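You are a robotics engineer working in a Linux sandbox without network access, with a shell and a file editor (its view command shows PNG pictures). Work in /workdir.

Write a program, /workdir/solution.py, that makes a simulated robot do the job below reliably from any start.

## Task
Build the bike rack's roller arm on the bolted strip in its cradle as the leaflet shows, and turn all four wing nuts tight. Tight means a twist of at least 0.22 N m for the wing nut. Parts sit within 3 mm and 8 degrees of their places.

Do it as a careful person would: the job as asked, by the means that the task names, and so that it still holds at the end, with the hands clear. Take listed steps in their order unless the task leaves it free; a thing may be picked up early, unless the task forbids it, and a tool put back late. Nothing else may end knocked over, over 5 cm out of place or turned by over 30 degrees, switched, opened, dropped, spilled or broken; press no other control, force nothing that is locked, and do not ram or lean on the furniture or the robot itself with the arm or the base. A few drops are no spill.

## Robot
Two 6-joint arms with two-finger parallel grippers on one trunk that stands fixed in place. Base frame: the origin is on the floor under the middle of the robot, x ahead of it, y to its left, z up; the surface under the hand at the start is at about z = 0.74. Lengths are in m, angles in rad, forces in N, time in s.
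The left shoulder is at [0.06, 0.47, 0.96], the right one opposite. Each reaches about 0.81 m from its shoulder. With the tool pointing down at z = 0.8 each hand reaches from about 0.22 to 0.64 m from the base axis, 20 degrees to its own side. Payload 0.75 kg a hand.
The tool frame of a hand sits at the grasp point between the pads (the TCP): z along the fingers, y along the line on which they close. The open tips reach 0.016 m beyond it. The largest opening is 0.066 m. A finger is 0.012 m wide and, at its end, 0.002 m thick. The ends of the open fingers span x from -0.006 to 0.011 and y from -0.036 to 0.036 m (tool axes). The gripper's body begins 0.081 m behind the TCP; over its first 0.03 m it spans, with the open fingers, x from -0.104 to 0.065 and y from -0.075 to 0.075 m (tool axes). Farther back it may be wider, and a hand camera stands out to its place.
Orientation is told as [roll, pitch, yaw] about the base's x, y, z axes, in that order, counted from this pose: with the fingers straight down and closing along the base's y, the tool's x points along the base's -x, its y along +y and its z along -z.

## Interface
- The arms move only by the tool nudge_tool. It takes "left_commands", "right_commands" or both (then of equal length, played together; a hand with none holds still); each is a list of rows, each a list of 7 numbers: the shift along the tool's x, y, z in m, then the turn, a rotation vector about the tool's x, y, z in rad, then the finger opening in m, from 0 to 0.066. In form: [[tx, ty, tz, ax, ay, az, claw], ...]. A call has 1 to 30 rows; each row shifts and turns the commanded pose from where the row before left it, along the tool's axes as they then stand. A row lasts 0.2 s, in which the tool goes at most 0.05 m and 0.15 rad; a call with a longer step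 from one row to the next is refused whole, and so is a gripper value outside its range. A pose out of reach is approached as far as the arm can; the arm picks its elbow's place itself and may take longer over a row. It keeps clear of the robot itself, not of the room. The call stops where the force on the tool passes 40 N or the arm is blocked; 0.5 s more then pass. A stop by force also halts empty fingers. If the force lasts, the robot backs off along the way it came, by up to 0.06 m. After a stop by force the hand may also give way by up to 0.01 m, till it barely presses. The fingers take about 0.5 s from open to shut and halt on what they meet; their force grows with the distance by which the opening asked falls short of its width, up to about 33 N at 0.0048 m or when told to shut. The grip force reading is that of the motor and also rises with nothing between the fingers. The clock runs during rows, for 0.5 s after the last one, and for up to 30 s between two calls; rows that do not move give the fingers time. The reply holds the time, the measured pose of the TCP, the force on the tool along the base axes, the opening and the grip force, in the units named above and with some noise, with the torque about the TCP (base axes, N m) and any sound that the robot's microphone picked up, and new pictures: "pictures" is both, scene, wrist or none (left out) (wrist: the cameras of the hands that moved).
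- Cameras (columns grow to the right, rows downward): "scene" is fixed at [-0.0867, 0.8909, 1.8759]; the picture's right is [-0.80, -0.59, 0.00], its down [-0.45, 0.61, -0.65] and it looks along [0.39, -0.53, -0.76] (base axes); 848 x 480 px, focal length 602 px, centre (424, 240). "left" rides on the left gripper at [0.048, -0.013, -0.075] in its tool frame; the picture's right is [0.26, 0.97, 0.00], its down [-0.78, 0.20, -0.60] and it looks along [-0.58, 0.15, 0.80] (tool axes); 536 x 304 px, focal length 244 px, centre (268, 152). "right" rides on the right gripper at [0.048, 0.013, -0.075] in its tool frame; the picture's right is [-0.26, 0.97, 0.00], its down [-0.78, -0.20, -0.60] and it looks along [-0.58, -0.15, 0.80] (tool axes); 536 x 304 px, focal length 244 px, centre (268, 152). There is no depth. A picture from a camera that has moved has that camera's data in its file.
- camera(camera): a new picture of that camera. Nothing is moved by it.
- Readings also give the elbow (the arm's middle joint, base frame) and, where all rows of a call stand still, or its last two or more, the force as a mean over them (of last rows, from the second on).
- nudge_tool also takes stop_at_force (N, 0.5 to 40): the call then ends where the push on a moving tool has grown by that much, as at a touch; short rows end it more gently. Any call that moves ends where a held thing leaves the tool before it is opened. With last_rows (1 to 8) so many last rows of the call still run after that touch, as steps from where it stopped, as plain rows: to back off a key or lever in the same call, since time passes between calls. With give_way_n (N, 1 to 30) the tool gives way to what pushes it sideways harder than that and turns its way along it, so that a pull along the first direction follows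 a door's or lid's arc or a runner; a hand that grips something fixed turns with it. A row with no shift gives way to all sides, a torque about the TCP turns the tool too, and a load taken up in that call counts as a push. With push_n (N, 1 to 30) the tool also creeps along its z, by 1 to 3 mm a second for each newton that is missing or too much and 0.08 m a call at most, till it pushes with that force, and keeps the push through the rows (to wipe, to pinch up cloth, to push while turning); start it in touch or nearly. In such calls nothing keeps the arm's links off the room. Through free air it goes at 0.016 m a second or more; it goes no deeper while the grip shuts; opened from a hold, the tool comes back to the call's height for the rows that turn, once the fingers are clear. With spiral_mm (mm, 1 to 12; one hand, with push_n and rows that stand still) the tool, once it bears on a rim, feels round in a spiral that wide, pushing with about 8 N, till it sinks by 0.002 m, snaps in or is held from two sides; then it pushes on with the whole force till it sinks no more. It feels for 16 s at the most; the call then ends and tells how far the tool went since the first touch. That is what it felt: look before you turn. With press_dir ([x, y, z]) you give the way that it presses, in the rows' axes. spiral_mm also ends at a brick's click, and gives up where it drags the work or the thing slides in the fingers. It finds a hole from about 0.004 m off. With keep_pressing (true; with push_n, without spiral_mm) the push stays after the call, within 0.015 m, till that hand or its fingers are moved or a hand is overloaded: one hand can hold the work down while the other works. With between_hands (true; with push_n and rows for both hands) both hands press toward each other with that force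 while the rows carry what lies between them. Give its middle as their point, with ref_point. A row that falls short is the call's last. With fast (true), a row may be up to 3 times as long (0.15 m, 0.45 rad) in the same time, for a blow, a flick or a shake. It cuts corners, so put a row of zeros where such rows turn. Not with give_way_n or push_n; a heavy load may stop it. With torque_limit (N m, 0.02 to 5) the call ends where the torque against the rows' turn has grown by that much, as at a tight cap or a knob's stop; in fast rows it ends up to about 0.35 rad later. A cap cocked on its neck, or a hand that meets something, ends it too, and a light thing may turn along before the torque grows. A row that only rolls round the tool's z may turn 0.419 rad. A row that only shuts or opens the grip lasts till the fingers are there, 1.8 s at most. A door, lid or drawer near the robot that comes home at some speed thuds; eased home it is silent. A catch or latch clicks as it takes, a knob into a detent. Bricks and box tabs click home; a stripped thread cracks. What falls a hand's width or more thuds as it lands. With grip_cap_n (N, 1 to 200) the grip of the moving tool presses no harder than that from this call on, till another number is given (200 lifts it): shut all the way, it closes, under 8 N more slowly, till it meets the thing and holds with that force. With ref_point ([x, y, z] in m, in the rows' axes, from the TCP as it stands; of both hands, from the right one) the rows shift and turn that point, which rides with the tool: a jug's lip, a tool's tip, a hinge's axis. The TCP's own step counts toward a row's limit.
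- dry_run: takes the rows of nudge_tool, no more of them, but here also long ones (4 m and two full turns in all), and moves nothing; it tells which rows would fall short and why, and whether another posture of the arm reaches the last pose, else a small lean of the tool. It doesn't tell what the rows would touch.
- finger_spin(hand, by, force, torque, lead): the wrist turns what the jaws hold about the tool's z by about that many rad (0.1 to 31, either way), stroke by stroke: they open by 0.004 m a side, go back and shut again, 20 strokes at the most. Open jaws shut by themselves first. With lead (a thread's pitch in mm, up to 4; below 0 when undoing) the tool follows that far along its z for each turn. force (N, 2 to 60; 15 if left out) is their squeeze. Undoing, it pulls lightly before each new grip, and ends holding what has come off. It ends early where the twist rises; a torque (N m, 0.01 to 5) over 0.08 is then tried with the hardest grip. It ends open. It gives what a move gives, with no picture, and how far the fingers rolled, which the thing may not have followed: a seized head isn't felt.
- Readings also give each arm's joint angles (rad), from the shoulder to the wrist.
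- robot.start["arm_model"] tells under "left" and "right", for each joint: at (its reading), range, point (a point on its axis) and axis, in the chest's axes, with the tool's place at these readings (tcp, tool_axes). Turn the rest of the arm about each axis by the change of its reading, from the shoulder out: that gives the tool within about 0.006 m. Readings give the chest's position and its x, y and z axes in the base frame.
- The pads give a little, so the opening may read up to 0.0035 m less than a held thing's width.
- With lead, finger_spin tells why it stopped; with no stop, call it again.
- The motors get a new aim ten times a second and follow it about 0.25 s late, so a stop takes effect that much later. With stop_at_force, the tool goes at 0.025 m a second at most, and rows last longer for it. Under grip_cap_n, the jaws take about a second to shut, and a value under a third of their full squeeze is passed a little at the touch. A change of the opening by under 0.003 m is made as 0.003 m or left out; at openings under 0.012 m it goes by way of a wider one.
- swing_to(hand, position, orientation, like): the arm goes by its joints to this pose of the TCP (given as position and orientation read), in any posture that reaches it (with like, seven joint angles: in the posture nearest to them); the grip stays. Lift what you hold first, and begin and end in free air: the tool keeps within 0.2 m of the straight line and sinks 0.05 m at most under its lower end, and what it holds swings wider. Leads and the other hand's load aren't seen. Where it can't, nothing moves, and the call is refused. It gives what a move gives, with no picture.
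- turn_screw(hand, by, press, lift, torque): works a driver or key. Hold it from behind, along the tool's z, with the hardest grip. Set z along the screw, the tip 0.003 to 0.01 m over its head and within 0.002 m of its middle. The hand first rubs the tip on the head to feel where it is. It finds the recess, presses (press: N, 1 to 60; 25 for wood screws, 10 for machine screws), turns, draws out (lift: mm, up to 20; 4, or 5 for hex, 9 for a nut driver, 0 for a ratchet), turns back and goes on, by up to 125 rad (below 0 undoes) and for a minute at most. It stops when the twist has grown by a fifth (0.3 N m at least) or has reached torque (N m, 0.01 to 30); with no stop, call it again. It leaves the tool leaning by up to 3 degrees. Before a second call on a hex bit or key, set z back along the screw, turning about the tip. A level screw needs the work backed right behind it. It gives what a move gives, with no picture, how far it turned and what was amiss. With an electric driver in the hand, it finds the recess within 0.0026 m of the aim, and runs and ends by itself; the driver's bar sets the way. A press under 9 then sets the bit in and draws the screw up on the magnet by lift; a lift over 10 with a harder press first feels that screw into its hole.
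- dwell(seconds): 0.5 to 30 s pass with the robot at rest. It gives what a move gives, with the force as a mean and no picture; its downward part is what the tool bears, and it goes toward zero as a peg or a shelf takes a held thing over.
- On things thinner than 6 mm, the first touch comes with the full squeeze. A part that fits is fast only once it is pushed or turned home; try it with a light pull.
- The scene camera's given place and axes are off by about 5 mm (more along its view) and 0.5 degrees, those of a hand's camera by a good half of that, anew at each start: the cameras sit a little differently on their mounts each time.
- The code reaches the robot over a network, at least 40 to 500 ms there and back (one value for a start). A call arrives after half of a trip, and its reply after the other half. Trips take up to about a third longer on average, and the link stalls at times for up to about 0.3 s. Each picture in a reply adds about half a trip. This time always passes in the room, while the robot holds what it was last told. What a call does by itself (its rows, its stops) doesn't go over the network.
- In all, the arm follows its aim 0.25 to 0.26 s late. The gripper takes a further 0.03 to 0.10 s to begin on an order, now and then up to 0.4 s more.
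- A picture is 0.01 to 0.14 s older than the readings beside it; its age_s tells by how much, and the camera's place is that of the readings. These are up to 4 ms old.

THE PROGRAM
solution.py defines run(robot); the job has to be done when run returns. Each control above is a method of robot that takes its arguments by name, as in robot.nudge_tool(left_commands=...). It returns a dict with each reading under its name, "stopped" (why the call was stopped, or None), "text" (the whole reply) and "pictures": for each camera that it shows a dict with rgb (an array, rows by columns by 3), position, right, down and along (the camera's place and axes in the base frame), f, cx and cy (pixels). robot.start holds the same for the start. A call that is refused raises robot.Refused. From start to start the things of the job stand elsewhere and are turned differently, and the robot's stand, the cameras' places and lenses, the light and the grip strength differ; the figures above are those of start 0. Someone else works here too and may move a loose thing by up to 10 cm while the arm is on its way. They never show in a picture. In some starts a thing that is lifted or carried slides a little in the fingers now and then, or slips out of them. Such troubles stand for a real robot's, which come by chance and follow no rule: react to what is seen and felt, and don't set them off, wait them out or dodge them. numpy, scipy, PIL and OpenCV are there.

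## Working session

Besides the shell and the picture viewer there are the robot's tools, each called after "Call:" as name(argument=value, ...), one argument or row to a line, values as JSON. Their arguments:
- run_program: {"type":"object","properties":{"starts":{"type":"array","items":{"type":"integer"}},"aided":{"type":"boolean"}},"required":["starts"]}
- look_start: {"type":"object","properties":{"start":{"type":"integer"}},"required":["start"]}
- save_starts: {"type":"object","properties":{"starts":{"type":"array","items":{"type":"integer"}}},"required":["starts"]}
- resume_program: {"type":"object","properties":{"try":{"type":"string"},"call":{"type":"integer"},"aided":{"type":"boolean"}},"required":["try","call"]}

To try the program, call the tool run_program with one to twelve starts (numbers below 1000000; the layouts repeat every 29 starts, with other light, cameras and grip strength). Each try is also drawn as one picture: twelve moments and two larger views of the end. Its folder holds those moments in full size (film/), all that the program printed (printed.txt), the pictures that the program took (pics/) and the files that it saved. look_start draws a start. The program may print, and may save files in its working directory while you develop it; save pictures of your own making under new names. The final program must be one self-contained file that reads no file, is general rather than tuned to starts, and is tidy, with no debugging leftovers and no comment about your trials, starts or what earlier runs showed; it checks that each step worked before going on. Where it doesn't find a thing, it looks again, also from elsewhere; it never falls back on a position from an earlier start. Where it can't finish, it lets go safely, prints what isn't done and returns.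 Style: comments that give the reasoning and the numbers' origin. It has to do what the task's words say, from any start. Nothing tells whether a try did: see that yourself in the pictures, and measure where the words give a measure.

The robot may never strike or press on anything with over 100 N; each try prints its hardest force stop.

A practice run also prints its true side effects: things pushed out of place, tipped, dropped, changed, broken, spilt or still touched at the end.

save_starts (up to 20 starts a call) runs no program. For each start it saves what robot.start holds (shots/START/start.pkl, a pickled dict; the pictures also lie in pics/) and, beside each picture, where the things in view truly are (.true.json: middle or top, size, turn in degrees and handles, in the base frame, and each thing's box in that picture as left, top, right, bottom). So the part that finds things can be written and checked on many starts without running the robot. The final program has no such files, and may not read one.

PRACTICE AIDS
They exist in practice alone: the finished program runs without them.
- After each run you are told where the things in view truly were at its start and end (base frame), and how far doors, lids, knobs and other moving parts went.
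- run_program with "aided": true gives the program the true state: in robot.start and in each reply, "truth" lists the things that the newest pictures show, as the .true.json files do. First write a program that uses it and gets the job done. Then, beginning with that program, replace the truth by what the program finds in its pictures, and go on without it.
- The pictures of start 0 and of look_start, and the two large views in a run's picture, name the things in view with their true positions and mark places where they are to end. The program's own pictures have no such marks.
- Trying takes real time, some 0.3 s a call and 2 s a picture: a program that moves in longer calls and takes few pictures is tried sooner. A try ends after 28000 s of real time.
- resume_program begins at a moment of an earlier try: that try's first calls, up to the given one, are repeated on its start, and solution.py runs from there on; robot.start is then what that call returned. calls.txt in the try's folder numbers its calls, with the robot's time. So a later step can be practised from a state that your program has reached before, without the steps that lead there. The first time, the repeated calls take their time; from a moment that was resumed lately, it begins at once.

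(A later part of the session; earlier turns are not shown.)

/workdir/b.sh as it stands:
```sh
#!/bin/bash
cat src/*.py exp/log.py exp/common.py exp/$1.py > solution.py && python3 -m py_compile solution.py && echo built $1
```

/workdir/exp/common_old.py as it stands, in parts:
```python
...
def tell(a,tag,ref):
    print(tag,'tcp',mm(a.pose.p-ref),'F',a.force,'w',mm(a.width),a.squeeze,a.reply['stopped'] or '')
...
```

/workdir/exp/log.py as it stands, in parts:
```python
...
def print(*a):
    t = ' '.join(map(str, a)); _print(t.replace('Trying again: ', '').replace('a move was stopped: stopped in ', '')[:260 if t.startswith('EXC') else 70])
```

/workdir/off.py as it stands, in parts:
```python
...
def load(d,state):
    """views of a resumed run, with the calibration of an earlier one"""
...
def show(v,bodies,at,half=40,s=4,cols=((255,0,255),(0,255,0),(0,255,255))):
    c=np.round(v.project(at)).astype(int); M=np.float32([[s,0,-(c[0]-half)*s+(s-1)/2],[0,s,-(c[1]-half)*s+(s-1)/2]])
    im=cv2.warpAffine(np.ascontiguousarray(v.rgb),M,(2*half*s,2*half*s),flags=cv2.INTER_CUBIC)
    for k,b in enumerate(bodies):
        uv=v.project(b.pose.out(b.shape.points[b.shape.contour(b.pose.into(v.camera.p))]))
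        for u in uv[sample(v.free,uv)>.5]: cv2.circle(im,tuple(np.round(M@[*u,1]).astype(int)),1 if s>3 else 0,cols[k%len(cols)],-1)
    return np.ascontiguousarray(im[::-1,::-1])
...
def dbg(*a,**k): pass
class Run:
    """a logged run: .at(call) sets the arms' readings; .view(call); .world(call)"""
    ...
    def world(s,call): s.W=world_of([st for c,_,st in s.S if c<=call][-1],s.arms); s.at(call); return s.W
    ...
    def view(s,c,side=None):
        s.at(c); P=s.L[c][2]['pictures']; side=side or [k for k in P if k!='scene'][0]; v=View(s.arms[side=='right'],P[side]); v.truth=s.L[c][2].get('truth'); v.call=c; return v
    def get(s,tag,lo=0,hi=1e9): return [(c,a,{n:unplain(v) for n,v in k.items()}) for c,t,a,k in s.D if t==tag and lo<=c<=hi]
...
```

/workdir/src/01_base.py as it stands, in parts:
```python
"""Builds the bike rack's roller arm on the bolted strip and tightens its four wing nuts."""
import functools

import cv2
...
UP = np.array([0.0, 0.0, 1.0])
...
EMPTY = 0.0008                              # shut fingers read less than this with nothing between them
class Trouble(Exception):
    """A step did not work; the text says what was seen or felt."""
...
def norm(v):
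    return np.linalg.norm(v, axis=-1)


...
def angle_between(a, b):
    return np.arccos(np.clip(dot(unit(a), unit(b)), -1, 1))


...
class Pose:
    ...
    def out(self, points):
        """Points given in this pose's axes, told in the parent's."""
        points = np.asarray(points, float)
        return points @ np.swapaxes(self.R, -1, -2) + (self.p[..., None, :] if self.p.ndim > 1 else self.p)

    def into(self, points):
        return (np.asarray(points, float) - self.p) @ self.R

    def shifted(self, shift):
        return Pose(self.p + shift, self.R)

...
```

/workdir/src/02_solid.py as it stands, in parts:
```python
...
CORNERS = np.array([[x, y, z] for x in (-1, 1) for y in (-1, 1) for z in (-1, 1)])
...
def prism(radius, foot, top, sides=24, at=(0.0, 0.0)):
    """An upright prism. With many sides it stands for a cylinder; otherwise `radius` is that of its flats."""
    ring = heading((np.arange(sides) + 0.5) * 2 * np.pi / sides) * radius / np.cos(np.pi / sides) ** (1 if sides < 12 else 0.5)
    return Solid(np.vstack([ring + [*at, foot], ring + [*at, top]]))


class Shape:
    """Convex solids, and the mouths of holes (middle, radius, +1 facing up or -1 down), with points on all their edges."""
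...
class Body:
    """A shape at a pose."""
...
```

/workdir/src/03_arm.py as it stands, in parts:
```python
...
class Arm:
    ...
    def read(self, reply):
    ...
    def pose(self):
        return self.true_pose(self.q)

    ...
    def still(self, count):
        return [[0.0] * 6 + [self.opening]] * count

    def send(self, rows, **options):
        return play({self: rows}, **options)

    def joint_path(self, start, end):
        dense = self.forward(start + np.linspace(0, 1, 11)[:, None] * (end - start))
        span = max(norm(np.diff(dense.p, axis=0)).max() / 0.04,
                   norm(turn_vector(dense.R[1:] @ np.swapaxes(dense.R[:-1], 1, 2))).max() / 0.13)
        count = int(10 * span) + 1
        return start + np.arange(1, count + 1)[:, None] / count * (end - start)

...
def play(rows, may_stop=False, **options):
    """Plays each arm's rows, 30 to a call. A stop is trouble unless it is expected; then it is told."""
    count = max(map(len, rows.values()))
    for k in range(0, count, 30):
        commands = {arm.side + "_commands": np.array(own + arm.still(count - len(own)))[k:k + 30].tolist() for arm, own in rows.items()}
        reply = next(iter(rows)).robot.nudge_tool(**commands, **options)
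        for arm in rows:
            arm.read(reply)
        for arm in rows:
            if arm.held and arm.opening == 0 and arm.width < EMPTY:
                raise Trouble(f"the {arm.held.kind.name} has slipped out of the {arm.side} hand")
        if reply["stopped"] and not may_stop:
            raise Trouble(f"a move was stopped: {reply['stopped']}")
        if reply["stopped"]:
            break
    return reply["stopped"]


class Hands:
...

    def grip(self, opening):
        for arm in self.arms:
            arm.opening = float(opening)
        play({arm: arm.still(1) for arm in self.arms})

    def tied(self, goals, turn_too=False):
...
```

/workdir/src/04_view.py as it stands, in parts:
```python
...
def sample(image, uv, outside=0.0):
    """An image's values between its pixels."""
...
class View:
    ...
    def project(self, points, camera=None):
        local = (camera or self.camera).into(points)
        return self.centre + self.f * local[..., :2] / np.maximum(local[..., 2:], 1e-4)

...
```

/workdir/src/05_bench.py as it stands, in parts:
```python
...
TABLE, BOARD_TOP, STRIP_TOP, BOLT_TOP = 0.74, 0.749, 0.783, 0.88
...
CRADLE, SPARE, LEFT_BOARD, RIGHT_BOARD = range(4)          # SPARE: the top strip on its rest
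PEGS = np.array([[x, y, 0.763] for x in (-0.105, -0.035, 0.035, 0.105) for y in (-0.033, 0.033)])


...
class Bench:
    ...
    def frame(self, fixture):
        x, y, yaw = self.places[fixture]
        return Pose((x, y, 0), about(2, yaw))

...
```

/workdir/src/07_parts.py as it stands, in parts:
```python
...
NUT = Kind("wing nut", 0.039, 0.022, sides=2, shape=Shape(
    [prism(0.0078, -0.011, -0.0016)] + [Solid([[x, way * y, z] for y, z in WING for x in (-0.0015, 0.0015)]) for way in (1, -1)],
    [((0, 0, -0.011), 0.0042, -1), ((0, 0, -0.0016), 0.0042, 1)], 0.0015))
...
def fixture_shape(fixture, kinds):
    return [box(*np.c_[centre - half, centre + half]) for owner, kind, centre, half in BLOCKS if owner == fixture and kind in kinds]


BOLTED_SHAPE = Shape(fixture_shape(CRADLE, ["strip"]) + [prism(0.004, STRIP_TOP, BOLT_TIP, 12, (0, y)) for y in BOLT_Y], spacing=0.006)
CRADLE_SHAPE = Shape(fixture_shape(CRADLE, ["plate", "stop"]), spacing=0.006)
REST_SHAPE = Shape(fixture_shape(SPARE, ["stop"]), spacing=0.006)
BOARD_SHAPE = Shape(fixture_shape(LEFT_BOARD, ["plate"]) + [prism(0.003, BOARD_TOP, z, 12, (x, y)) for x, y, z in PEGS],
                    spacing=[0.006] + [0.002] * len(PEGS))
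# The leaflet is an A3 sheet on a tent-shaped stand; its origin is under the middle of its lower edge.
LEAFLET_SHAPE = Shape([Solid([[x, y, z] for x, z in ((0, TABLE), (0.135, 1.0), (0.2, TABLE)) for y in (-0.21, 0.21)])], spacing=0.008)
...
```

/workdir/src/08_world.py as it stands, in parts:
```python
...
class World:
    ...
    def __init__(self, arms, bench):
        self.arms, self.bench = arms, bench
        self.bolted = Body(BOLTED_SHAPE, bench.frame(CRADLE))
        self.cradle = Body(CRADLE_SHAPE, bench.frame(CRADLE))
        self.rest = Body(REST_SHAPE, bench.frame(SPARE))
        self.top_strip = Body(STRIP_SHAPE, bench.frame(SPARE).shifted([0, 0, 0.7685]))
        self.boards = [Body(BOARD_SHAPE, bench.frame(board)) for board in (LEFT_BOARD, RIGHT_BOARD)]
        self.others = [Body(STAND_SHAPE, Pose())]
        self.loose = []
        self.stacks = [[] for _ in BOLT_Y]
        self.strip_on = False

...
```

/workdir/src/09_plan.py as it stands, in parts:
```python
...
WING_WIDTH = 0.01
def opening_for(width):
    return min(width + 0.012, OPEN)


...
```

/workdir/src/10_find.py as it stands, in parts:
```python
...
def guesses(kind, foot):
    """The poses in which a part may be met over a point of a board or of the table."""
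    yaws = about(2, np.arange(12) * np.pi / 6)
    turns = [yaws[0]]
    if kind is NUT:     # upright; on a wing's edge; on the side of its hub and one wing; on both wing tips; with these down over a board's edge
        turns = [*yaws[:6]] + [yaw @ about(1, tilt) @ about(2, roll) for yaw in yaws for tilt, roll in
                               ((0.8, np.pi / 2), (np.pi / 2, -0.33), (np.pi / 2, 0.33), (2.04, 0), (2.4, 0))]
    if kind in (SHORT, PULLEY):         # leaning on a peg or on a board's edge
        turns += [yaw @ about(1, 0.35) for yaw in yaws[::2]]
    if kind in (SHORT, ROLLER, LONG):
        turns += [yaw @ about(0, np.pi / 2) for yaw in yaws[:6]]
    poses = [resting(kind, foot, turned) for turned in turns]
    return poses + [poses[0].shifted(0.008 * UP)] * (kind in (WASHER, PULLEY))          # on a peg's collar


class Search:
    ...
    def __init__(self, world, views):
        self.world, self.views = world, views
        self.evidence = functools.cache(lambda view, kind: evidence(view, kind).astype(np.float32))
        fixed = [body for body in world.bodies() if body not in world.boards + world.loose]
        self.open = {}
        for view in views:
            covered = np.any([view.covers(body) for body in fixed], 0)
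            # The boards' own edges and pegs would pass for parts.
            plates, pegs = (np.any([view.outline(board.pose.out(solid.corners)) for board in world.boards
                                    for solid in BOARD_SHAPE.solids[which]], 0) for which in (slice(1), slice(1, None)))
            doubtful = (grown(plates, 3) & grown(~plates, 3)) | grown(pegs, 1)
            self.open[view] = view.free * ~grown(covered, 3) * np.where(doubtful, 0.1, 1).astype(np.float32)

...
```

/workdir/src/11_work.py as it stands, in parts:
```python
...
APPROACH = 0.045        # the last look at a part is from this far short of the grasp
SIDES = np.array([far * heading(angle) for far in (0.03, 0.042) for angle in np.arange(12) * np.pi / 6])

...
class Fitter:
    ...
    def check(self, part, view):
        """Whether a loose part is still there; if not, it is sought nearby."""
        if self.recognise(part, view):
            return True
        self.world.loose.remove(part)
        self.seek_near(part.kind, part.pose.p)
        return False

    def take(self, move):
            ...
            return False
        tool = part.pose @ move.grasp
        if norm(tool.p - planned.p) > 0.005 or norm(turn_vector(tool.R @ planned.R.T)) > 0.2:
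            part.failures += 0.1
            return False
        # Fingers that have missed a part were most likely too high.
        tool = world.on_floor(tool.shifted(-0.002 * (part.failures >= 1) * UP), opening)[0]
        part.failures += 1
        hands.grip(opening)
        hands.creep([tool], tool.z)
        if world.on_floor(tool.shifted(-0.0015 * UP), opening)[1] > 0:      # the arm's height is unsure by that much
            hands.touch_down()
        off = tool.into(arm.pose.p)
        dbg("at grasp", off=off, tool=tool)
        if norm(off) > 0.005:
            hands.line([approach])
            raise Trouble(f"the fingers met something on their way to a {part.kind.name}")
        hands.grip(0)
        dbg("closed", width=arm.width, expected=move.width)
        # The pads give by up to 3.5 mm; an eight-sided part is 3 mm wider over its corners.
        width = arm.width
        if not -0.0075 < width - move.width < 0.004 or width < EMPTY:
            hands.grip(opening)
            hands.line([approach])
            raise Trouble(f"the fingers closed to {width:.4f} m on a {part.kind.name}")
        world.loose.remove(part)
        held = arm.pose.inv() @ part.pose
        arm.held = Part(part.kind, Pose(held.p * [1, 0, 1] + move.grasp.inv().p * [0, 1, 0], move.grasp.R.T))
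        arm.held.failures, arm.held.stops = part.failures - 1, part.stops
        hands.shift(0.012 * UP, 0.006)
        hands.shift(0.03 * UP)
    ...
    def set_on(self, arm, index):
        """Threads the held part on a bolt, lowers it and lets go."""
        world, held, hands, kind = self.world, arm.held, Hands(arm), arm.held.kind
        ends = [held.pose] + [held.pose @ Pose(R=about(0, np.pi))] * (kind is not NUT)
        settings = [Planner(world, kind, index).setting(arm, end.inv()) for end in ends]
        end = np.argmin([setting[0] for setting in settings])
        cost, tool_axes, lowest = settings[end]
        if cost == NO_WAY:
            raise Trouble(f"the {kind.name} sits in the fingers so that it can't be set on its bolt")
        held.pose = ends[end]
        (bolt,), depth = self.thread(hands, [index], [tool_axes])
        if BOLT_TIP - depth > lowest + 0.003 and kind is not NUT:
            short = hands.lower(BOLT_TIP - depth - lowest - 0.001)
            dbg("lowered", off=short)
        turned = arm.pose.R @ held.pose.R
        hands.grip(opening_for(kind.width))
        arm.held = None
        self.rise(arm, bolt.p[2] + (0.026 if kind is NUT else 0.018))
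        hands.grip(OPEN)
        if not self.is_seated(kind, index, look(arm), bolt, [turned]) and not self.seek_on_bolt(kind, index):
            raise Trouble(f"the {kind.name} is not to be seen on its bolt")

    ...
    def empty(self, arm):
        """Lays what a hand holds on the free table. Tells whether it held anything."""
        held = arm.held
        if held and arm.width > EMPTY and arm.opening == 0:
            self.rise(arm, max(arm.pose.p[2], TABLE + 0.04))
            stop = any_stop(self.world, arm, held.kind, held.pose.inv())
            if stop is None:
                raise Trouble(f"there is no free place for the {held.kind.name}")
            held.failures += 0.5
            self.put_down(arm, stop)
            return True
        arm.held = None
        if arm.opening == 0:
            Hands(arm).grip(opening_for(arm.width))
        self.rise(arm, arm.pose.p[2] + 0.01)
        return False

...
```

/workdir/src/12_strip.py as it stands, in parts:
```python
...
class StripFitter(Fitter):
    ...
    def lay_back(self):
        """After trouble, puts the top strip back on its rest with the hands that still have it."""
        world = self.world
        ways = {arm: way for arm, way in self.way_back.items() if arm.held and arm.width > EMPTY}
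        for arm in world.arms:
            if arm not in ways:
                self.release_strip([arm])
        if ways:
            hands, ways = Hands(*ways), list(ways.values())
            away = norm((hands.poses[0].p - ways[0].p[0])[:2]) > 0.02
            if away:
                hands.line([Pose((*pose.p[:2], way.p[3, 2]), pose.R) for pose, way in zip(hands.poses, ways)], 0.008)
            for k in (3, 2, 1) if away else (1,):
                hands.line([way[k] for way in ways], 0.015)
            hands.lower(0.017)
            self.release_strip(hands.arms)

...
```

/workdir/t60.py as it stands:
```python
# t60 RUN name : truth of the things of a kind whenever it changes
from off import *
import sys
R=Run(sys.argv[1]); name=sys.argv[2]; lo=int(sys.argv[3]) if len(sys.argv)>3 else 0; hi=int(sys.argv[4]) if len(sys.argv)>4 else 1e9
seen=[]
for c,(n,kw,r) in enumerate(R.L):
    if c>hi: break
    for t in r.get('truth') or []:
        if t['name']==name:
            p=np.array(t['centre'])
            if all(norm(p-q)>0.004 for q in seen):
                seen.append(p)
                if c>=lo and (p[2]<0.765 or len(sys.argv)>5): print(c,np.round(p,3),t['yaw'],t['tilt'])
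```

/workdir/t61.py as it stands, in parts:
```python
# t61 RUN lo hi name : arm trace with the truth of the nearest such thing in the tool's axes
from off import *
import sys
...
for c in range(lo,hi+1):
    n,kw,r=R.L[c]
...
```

View /workdir/pics/v.png

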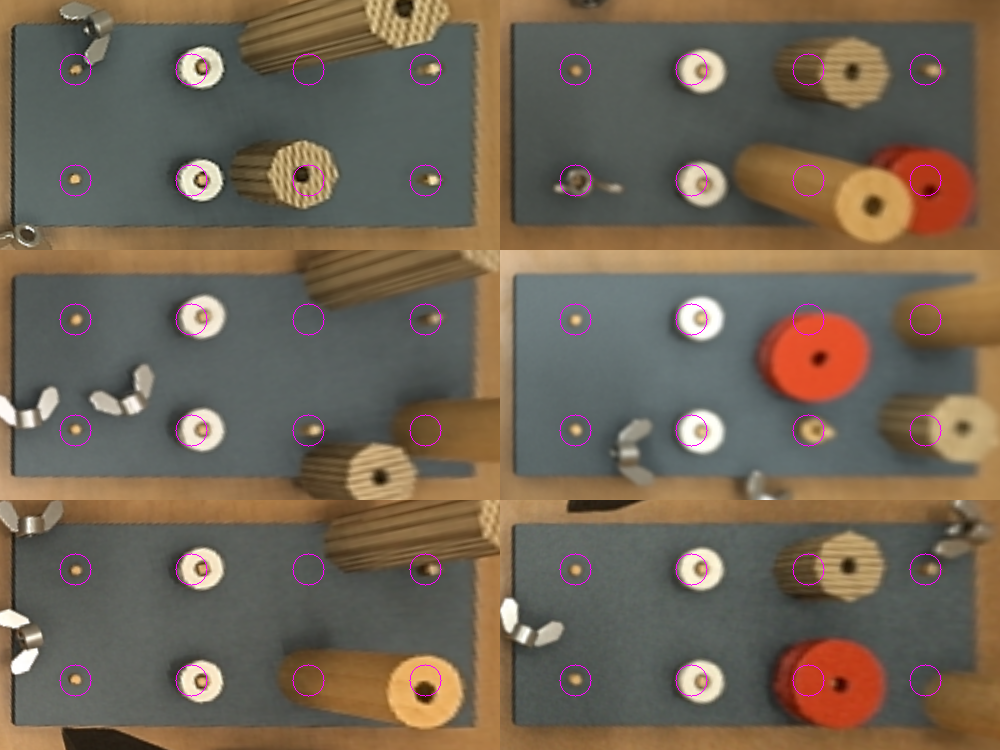

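```bash
cd /workdir && cat > t74.py <<'EOF'
from off import *
R=Run('026_start10'); W=R.world(1000); V=[]
for c in range(700,len(R.L)):
    if R.L[c][2].get('pictures'):
        v=R.view(c); V.append(v)
ims=[]
for b,k in ((0,0),(0,2),(0,4),(0,6),(1,0),(1,2),(1,4),(1,5)):
    p=W.boards[b].pose.out(PEGS[k]-.007*UP)
    ok=[v for v in V if sample(v.free,v.project(p+.012*CORNERS)).min()>.9 and v.camera.into(p)[2]>0]
    v=min(ok,key=lambda v:norm(v.camera.p-p)/np.sin(angle_between(v.camera.p-p,UP)))
    half=int(.02*v.f/norm(v.camera.p-p)); im=show(v,[W.boards[b]],p,half=half,s=max(260//(2*half),1)); ims.append(cv2.resize(im,(260,260)))
    print(b,PEGS[k],round(norm(v.camera.p-p),2),round(np.degrees(angle_between(v.camera.p-p,UP))))
cv2.imwrite('pics/v.png',np.vstack([np.hstack(ims[:4]),np.hstack(ims[4:])])[...,::-1])
EOF
python3 t74.py
```

```text
0 [-0.105 -0.033  0.763] 0.2 52
0 [-0.035 -0.033  0.763] 0.31 84
0 [ 0.035 -0.033  0.763] 0.34 84
0 [ 0.105 -0.033  0.763] 0.37 75
1 [-0.105 -0.033  0.763] 0.36 47
1 [-0.035 -0.033  0.763] 0.33 47
1 [ 0.035 -0.033  0.763] 0.35 82
1 [0.035 0.033 0.763] 0.28 80
```

View /workdir/pics/v.png

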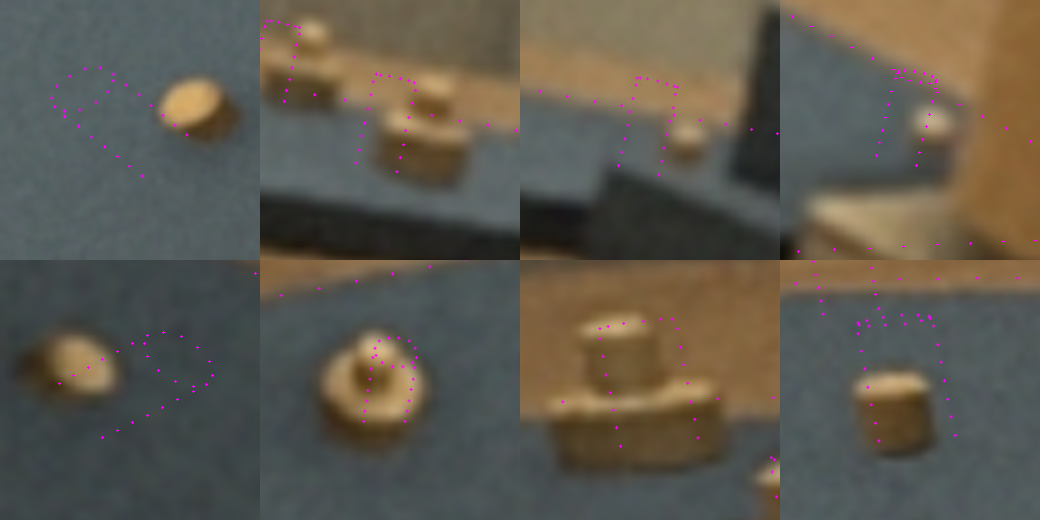

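```bash
cd /workdir && grep -n "PEGS\|BOARD_SHAPE" src/*.py | cut -c1-160; python3 - <<'EOF'
def sub(f,a,b,n=1):
    s=open(f).read(); assert s.count(a)==n,(f,a,s.count(a)); open(f,'w').write(s.replace(a,b))
sub('src/05_bench.py',"PEGS = np.array([[x, y, 0.763] for x in (-0.105, -0.035, 0.035, 0.105) for y in (-0.033, 0.033)])\n","")
P='src/07_parts.py'
sub(P,'''BOARD_SHAPE = Shape(fixture_shape(LEFT_BOARD, ["plate"]) + [prism(0.003, BOARD_TOP, z, 12, (x, y)) for x, y, z in PEGS],
                    spacing=[0.006] + [0.002] * len(PEGS))
''','''BOARD_SHAPES = [board_shape(bare=5, collared=(2, 3)), board_shape(bare=6, collared=(2, 3, 4))]
''')
sub(P,'''BOLTED_SHAPE = Shape(''','''def board_shape(bare, collared):
    """A board with a 6 mm peg at all but one of its eight places. Those for flat parts stand on a collar."""
    solids = fixture_shape(LEFT_BOARD, ["plate"])
    for k, at in enumerate((x, y) for x in (-0.105, -0.035, 0.035, 0.105) for y in (-0.033, 0.033)):
        foot = BOARD_TOP + COLLAR * (k in collared)
        solids += [prism(0.003, foot, foot + 0.006, 12, at)] * (k != bare)
        solids += [prism(0.0075, BOARD_TOP, foot, 12, at)] if k in collared else []
    return Shape(solids, spacing=0.006)


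COLLAR = 0.008
BOLTED_SHAPE = Shape(''')
sub('src/08_world.py',"[Body(BOARD_SHAPE, bench.frame(board)) for board in (LEFT_BOARD, RIGHT_BOARD)]","[Body(shape, bench.frame(board)) for shape, board in zip(BOARD_SHAPES, (LEFT_BOARD, RIGHT_BOARD))]")
sub('src/10_find.py',"for solid in BOARD_SHAPE.solids[which]]","for solid in board.shape.solids[which]]")
sub('src/10_find.py',"poses[0].shifted(0.008 * UP)]","poses[0].shifted(COLLAR * UP)]")
sub('src/03_arm.py','''    def grip(self, opening):
        for arm in self.arms:
            arm.opening = float(opening)
        play({arm: arm.still(1) for arm in self.arms})
''','''    def grip(self, opening, force=200):
        for arm in self.arms:
            arm.opening = float(opening)
        play({arm: arm.still(1) for arm in self.arms}, grip_cap_n=force)
''')
K='src/11_work.py'
sub(K,'''        hands.grip(0)
''','''        # A lying nut offers the pads only the thin edges of its wings, and the full squeeze would flip it out.
        hands.grip(0, GENTLE if part.kind is NUT and move.stop else 200)
''')
sub(K,'''        # The pads give by up to 3.5 mm; an eight-sided part is 3 mm wider over its corners.
        width = arm.width
        if not -0.0075 < width - move.width < 0.004 or width < EMPTY:
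''','''        # The pads give by up to 3.5 mm; an eight-sided part is 3 mm wider over its corners; a wing may turn flat between them.
        width = arm.width
        if not max(move.width - 0.0085, EMPTY) < width < move.width + 0.004:
''')
sub(K,'''SIDES = np''','''GENTLE = 10             # N
SIDES = np''')
EOF
./b.sh e18
```

```text
src/05_bench.py:11:PEGS = np.array([[x, y, 0.763] for x in (-0.105, -0.035, 0.035, 0.105) for y in (-0.033, 0.033)])
src/07_parts.py:71:BOARD_SHAPE = Shape(fixture_shape(LEFT_BOARD, ["plate"]) + [prism(0.003, BOARD_TOP, z, 12, (x, y)) for x, y, z in PEGS],
src/07_parts.py:72:                    spacing=[0.006] + [0.002] * len(PEGS))
src/08_world.py:55:        self.boards = [Body(BOARD_SHAPE, bench.frame(board)) for board in (LEFT_BOARD, RIGHT_BOARD)]
src/10_find.py:63:                                    for solid in BOARD_SHAPE.solids[which]], 0) for which in (slice(1), slice(1, None)))
built e18
```

Call:
run_program(
  starts=[3,4,7,10],
  aided=true,
)

```text
start 3: the program ran to its end; ended at 343 s after 192 calls; force stops 0; side effects: none; picture: runs/029_start3/film.png
truly, at the start (base frame, m): top strip middle [0.63, 0.063, 0.768], turned -84.0 degrees; rack roller middle [0.6, 0.387, 0.779], turned -90.0 degrees; nylon washer middle [0.46, 0.387, 0.759], turned -90.0 degrees; nylon washer middle [0.46, 0.453, 0.759], turned -90.0 degrees; short spacer middle [0.408, 0.281, 0.754], turned 114.0 degrees; rack roller middle [0.617, -0.316, 0.779], turned -5.0 degrees; nylon washer middle [0.46, -0.327, 0.759], turned -90.0 degrees; nylon washer middle [0.46, -0.393, 0.759], turned -90.0 degrees; short spacer middle [0.53, -0.327, 0.763], turned -90.0 degrees; rope pulley middle [0.558, -0.414, 0.756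], turned 16.0 degrees; long spacer middle [0.668, 0.539, 0.758], turned -28.0 degrees; wing nut middle [0.408, 0.443, 0.757], turned -25.0 degrees; wing nut middle [0.522, 0.467, 0.757], turned -138.0 degrees; wing nut middle [0.65, -0.367, 0.748], turned 8.0 degrees; wing nut middle [0.352, -0.438, 0.748], turned -131.0 degrees; bolted strip middle [0.52, 0.03, 0.823], turned -90.0 degrees
truly, at the end (base frame, m): top strip middle [0.63, 0.063, 0.768], turned -84.0 degrees; rack roller middle [0.601, 0.387, 0.779], turned -90.0 degrees; nylon washer middle [0.461, 0.387, 0.759], turned -90.0 degrees; nylon washer middle [0.461, 0.453, 0.759], turned -90.0 degrees; short spacer middle [0.408, 0.281, 0.754], turned 114.0 degrees; rack roller middle [0.617, -0.316, 0.779], turned -5.0 degrees; nylon washer middle [0.46, -0.327, 0.759], turned -90.0 degrees; nylon washer middle [0.46, -0.393, 0.759], turned -90.0 degrees; short spacer middle [0.53, -0.327, 0.763], turned -90.0 degrees; rope pulley middle [0.558, -0.414, 0.756], turned 16.0 degrees; long spacer middle [0.668, 0.539, 0.758], turned -28.0 degrees; wing nut middle [0.416, 0.13, 0.747], turned 49.0 degrees; wing nut middle [0.65, -0.367, 0.748], turned 8.0 degrees; wing nut middle [0.36, -0.169, 0.748], turned 12.0 degrees; bolted strip middle [0.52, 0.03, 0.823], turned -90.0 degrees; arm cradle middle [0.52, 0.03, 0.76], turned -90.0 degrees
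EXC Trouble('the wing nut has slipped out of the left hand') [('empty', 2190), ('rise', 2115), ('shift', 450), ('line', 447), ('follow', 441), ('play', 409)]

start 4: the program ran to its end; ended at 399 s after 211 calls; force stops 0; side effects: none; picture: runs/029_start4/film.png
truly, at the start (base frame, m): top strip middle [0.623, 0.107, 0.768], turned -87.0 degrees; rack roller middle [0.426, 0.385, 0.77], turned -80.0 degrees; nylon washer middle [0.46, 0.487, 0.759], turned -90.0 degrees; nylon washer middle [0.46, 0.553, 0.759], turned -90.0 degrees; short spacer middle [0.586, 0.449, 0.76], turned 106.0 degrees; rack roller middle [0.38, -0.187, 0.779], turned -1.0 degrees; nylon washer middle [0.468, -0.218, 0.759], turned -92.0 degrees; nylon washer middle [0.465, -0.284, 0.759], turned -92.0 degrees; short spacer middle [0.518, -0.197, 0.763], turned -179.0 degrees; rope pulley middle [0.364, -0.25, 0.756], turned -108.0 degrees; long spacer middle [0.535, 0.56, 0.784], turned 26.0 degrees; wing nut middle [0.546, 0.504, 0.757], turned 170.0 degrees; wing nut middle [0.39, 0.553, 0.76], turned -180.0 degrees; wing nut middle [0.655, -0.3, 0.748], turned -54.0 degrees; wing nut middle [0.398, -0.319, 0.75], turned 178.0 degrees; left peg board middle [0.495, 0.52, 0.751], turned -90.0 degrees
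truly, at the end (base frame, m): top strip middle [0.623, 0.107, 0.768], turned -87.0 degrees; rack roller middle [0.426, 0.385, 0.77], turned -80.0 degrees; nylon washer middle [0.46, 0.487, 0.759], turned -90.0 degrees; nylon washer middle [0.46, 0.553, 0.759], turned -90.0 degrees; short spacer middle [0.589, 0.448, 0.76], turned 102.0 degrees; rack roller middle [0.38, -0.186, 0.779], turned -1.0 degrees; nylon washer middle [0.468, -0.218, 0.759], turned -92.0 degrees; nylon washer middle [0.466, -0.284, 0.759], turned -92.0 degrees; short spacer middle [0.518, -0.197, 0.763], turned -179.0 degrees; rope pulley middle [0.364, -0.25, 0.756], turned -108.0 degrees; long spacer middle [0.535, 0.56, 0.784], turned 26.0 degrees; wing nut middle [0.413, 0.231, 0.751], turned 45.0 degrees; wing nut middle [0.389, 0.553, 0.76], turned -180.0 degrees; wing nut middle [0.655, -0.3, 0.748], turned -54.0 degrees; wing nut middle [0.363, -0.001, 0.751], turned 39.0 degrees; bolted strip middle [0.52, 0.13, 0.823], turned -90.0 degrees
EXC Trouble('the wing nut has slipped out of the right hand') [('empty', 2190), ('rise', 2115), ('shift', 450), ('line', 447), ('follow', 441), ('play', 409)]

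start 7: the program ran to its end; ended at 563 s after 287 calls; force stops 0; side effects: none; picture: runs/029_start7/film.png
truly, at the start (base frame, m): top strip middle [0.579, 0.104, 0.768], turned -89.0 degrees; rack roller middle [0.386, 0.339, 0.77], turned 15.0 degrees; nylon washer middle [0.395, 0.424, 0.759], turned -89.0 degrees; nylon washer middle [0.394, 0.49, 0.759], turned -89.0 degrees; short spacer middle [0.514, 0.422, 0.763], turned -99.0 degrees; rack roller middle [0.578, -0.29, 0.779], turned -90.0 degrees; nylon washer middle [0.438, -0.291, 0.759], turned -90.0 degrees; nylon washer middle [0.438, -0.357, 0.759], turned -90.0 degrees; short spacer middle [0.508, -0.291, 0.763], turned -90.0 degrees; rope pulley middle [0.508, -0.357, 0.764], turned -90.0 degrees; long spacer middle [0.463, 0.5, 0.784], turned 124.0 degrees; wing nut middle [0.276, 0.403, 0.748], turned 39.0 degrees; wing nut middle [0.335, 0.47, 0.757], turned -122.0 degrees; wing nut middle [0.597, -0.357, 0.757], turned -23.0 degrees; wing nut middle [0.326, -0.302, 0.748], turned 75.0 degrees; bolted strip middle [0.47, 0.08, 0.823], turned -90.0 degrees
truly, at the end (base frame, m): top strip middle [0.579, 0.104, 0.768], turned -89.0 degrees; rack roller middle [0.386, 0.339, 0.77], turned 15.0 degrees; nylon washer middle [0.396, 0.424, 0.759], turned -89.0 degrees; nylon washer middle [0.394, 0.49, 0.759], turned -89.0 degrees; short spacer middle [0.515, 0.422, 0.763], turned -99.0 degrees; rack roller middle [0.578, -0.291, 0.779], turned -89.0 degrees; nylon washer middle [0.438, -0.292, 0.759], turned -89.0 degrees; nylon washer middle [0.439, -0.358, 0.759], turned -89.0 degrees; short spacer middle [0.508, -0.291, 0.763], turned -90.0 degrees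; rope pulley middle [0.509, -0.357, 0.764], turned -89.0 degrees; long spacer middle [0.463, 0.499, 0.784], turned 124.0 degrees; wing nut middle [0.359, 0.036, 0.751], turned 16.0 degrees; wing nut middle [0.356, 0.173, 0.751], turned 152.0 degrees; wing nut middle [0.313, 0.075, 0.751], turned -159.0 degrees; wing nut middle [0.36, -0.025, 0.751], turned -166.0 degrees; bolted strip middle [0.47, 0.08, 0.823], turned -90.0 degrees
 | W67 T91 OK | W117? T123 OK | W150 T179 OK | W205 T232! T247? T263 OK

start 10: the program ran to its end; ended at 427 s after 251 calls; force stops 0; side effects: none; picture: runs/029_start10/film.png
truly, at the start (base frame, m): top strip middle [0.623, 0.072, 0.768], turned -85.0 degrees; rack roller middle [0.429, 0.317, 0.77], turned -139.0 degrees; nylon washer middle [0.46, 0.387, 0.759], turned -90.0 degrees; nylon washer middle [0.46, 0.453, 0.759], turned -90.0 degrees; short spacer middle [0.414, 0.244, 0.754], turned 116.0 degrees; rack roller middle [0.626, -0.333, 0.779], turned 23.0 degrees; nylon washer middle [0.46, -0.322, 0.759], turned -95.0 degrees; nylon washer middle [0.454, -0.388, 0.759], turned -95.0 degrees; short spacer middle [0.623, -0.413, 0.763], turned -92.0 degrees; rope pulley middle [0.506, -0.427, 0.755], turned -175.0 degrees; long spacer middle [0.618, 0.443, 0.784], turned 168.0 degrees; wing nut middle [0.339, 0.369, 0.748], turned 2.0 degrees; wing nut middle [0.397, 0.406, 0.757], turned 44.0 degrees; wing nut middle [0.392, -0.29, 0.753], turned 104.0 degrees; wing nut middle [0.378, -0.406, 0.757], turned -152.0 degrees; bolted strip middle [0.52, 0.03, 0.823], turned -90.0 degrees
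truly, at the end (base frame, m): top strip middle [0.623, 0.072, 0.768], turned -85.0 degrees; rack roller middle [0.429, 0.317, 0.77], turned -139.0 degrees; nylon washer middle [0.46, 0.387, 0.759], turned -90.0 degrees; nylon washer middle [0.46, 0.453, 0.759], turned -90.0 degrees; short spacer middle [0.354, 0.29, 0.754], turned 118.0 degrees; rack roller middle [0.626, -0.333, 0.779], turned 23.0 degrees; nylon washer middle [0.46, -0.322, 0.759], turned -95.0 degrees; nylon washer middle [0.454, -0.388, 0.759], turned -95.0 degrees; short spacer middle [0.623, -0.413, 0.763], turned -92.0 degrees; rope pulley middle [0.506, -0.427, 0.755], turned -175.0 degrees; long spacer middle [0.618, 0.442, 0.784], turned 168.0 degrees; wing nut middle [0.406, 0.031, 0.751], turned 104.0 degrees; wing nut middle [0.406, -0.066, 0.751], turned 48.0 degrees; wing nut middle [0.392, -0.29, 0.753], turned 104.0 degrees; wing nut middle [0.36, -0.03, 0.751], turned -169.0 degrees; bolted strip middle [0.52, 0.03, 0.823], turned -90.0 degrees
 | W67 T92 OK | W118 T145! T158? T174 OK | W198 T227 OK | OK
```

```bash
cd /workdir && for s in 3 4 7 10; do echo == $s; python3 d.py 029_start$s trouble,closed | cut -c1-120; done; python3 t61.py 029_start3 184 192 | cut -c1-150;  python3 t61.py 029_start4 203 211 | cut -c1-150; python3 t60.py 029_start10 "short spacer" | head
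```

```text
== 3
76 closed width=[9.9] expected=[10.0]
104 closed width=[37.7] expected=[39.0]
133 closed width=[10.2] expected=[10.0]
160 closed width=[10.2] expected=[10.0]
187 closed width=[38.1] expected=[39.0]
191 trouble a move was stopped: stopped in row 15 (left hand): the held thing left the tool; the commanded pose is now t
== 4
78 closed width=[9.3] expected=[10.0]
79 trouble the wing nut has slipped out of the left hand
104 closed width=[2.7] expected=[10.0]
131 closed width=[10.4] expected=[10.0]
169 closed width=[10.4] expected=[10.0]
194 closed width=[29.5] expected=[39.0]
196 trouble the fingers closed to 0.0295 m on a wing nut
209 closed width=[31.2] expected=[39.0]
210 trouble a move was stopped: stopped in row 1 (right hand): the held thing left the tool; the commanded pose is now t
== 7
77 closed width=[10.2] expected=[10.0]
100 closed width=[37.7] expected=[39.0]
134 closed width=[38.4] expected=[39.0]
163 closed width=[10.5] expected=[10.0]
190 closed width=[38.1] expected=[39.0]
217 closed width=[10.2] expected=[10.0]
244 trouble a move was stopped: stopped in row 1 (right hand): the held thing left the tool; the commanded pose is now t
272 closed width=[38.1] expected=[39.0]
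== 10
78 closed width=[10.6] expected=[10.0]
102 closed width=[38.0] expected=[39.0]
129 closed width=[10.4] expected=[10.0]
155 trouble a move was stopped: stopped in row 1 (right hand): the held thing left the tool; the commanded pose is now t
184 closed width=[38.0] expected=[39.0]
211 closed width=[10.2] expected=[10.0]
236 closed width=[38.2] expected=[39.0]
184 l [361 187 760] ln10 F [-5  5  6] w50.7/51 g0 n1  [([361, 179, 748], 168, 90)]  
185 l [361 187 760] ln10 F [-7  8 10] w50.3/51 g0 n1  [([361, 179, 748], 168, 90)]  
186 l [362 187 760] ln10 F [-3  4  6] w50.0/51 g0 n1  [([361, 179, 748], 168, 90)]  
187 l [363 186 760] ln10 F [1 0 1] w38.1/0 g8 n1  [([361, 179, 748], 168, 90)]  
188 l [361 187 770] ln10 F [ 2 -1 -6] w38.1/0 g8 n3  [([359, 180, 758], 168, 90)]  
189 l [361 187 800] ln10 F [ 1 -1 -6] w38.1/0 g8 n2  [([359, 180, 787], 169, 90)]  
190 l [360 188 829] ln10 F [ 0 -2 -6] w38.1/0 g8 n2  [([358, 181, 817], 169, 90)]  
191 l [407 145 836] ln54 F [0 0 2] w17.7/0 g0 n15  [([416, 130, 747], 49, 117)] stopped in row 15 (left hand): 
192 l [408 146 852] ln55 F [ 1 -2 -6] w0.0/0 g0 n2  [([416, 130, 747], 49, 117)]  
203 r [368 -32 763] ln7 F [-6 -8  3] w51.0/51 g0 n2  [([365, -23, 748], 21, 90)]  
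204 r [367 -28 761] ln8 F [3 2 3] w51.0/51 g0 n1  [([365, -23, 748], 21, 90)]  
205 r [365 -31 758] ln8 F [2 1 3] w51.0/51 g0 n1  [([365, -23, 748], 21, 90)]  
206 r [364 -31 756] ln7 F [ -6 -10   3] w50.9/51 g0 n1  [([365, -23, 748], 21, 90)]  
207 r [365 -30 755] ln8 F [-6 -7  5] w50.8/51 g0 n1  [([365, -23, 748], 21, 90)]  
208 r [365 -30 755] ln8 F [-5 -8  6] w50.6/51 g0 n1  [([365, -23, 748], 21, 90)]  
209 r [368 -29 755] ln8 F [1 0 6] w31.2/0 g0 n1  [([368, -20, 753], 30, 78)]  
210 r [366 -30 755] ln8 F [-2 -1  1] w17.2/0 g0 n3  [([363, -1, 751], 39, 0)] stopped in row 1 (right hand): 
211 r [365 -31 793] ln7 F [ 1  1 -6] w0.0/0 g3 n3  [([363, -1, 751], 39, 0)]  
0 [0.414 0.244 0.754] 116.0 0
0 [ 0.623 -0.413  0.763] -92.0 0
93 [0.354 0.29  0.754] 118.0 0
```

```bash
cd /workdir && python3 - <<'EOF'
from off import *
import collections
S=collections.defaultdict(list)
for d in sorted(glob.glob('runs/02[5689]*')):
    D,_=pickle.load(open(d+'/dbg.pkl','rb')); kind=None
    for i,(c,t,a,k) in enumerate(D):
        if t=='move': kind=a[0]+('v' if k['stop'] else '')
        if t=='closed' and 'expected' in k:
            nxt=[x[1] for x in D[i+1:] if x[1] in('move','trouble')][:1]
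            S[(kind,round(k['expected']*1e3))].append((round((k['width']-k['expected'])*1e3,1),nxt==['trouble']))
for k,v in S.items():
    ok=[w for w,b in v if not b]; print(k,len(ok),np.percentile(ok,[0,10,50,100]) if ok else '', 'bad',sorted(w for w,b in v if b))
EOF
```

```text
('washer', 24) 45 [-2.9 -2.5 -1.6 -0.9] bad [-24.0, -24.0, -24.0, -24.0, -24.0, -24.0, -24.0, -24.0, -24.0, -1.4]
('short spacer', 35) 22 [-1.4 -1.4 -1.2 -1. ] bad [-1.1, -1.1]
('roller', 35) 22 [-3.5  -2.   -1.55 -1.1 ] bad []
('pulley', 50) 11 [-2.6 -2.5 -2.4 -1. ] bad [-2.5]
('long spacer', 35) 8 [-1.3  -1.3  -1.15 -1.  ] bad [-1.3, -1.2, -0.7]
('wing nut', 39) 28 [-1.3 -1.3 -1.2 -1. ] bad [-2.7, -1.6, -1.3, -1.3, -1.3, -1.3, -1.2, -1.2, -1.2]
('wing nutv', 16) 67 [-6.6 -6.3 -5.8 -2.7] bad []
('wing nutv', 39) 41 [-2.3 -1.9 -1.3 -0.6] bad [-39.0, -36.6, -36.5, -36.5, -36.4, -36.4, -29.5, -29.5, -29.5, -14.2, -9.5, -7.8, -2.3, -1.8, -1.6, -1.6, -0.9]
('short spacerv', 35) 4 [-1.4 -1.4 -1.3 -0.8] bad []
('wing nutv', 10) 29 [-7.3  -0.64  0.    0.6 ] bad [-7.6, -7.6, -7.6, -7.6, -1.5, -1.5, -0.7]
```

```bash
cd /workdir && python3 - <<'EOF'
def sub(f,a,b,n=1):
    s=open(f).read(); assert s.count(a)==n,(f,a,s.count(a)); open(f,'w').write(s.replace(a,b))
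A='src/03_arm.py'
sub(A,'''            if arm.held and arm.opening == 0 and arm.width < EMPTY:
                raise Trouble(f"the {arm.held.kind.name} has slipped out of the {arm.side} hand")
''','''            if arm.held and arm.opening == 0 and arm.width < EMPTY:
                lost, arm.held = arm.held, None
                raise Trouble(f"the {lost.kind.name} has slipped out of the {arm.side} hand")
''')
sub(A,'''    def joint_path(self, start, end):
''','''    def holds(self):
        """Whether the fingers still have their part. After a stop, they need a moment to tell."""
        if self.held:
            with contextlib.suppress(Trouble):
                self.send(self.still(5))
        return self.held is not None

    def joint_path(self, start, end):
''')
sub('src/01_base.py',"import functools\n","import contextlib\nimport functools\n")
K='src/11_work.py'
sub(K,'''        width = arm.width
        if not max(move.width - 0.0085, EMPTY) < width < move.width + 0.004:
''','''        width = arm.width
        if not (EMPTY if move.width == WING_WIDTH else move.width - 0.0045) < width < move.width + 0.004:
''')
sub(K,'''        if held and arm.width > EMPTY and arm.opening == 0:
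''','''        if arm.holds():
''')
sub(K,'''            return True
        arm.held = None
        if arm.opening == 0:''','''            return True
        if arm.opening == 0:''')
sub(K,'''        hands.grip(opening_for(kind.width))
        arm.held = None
''','''        arm.held = None
        hands.grip(opening_for(kind.width))
''')
sub(K,'''        hands.grip(opening)
        arm.held = None
''','''        arm.held = None
        hands.grip(opening)
''')
sub('src/12_strip.py',"if arm.held and arm.width > EMPTY}","if arm.holds()}")
sub(A,"            if arm.held and arm.opening == 0 and arm.width < EMPTY:","            if arm.held and arm.width < EMPTY:")
EOF
./b.sh full
```

```text
built full
```

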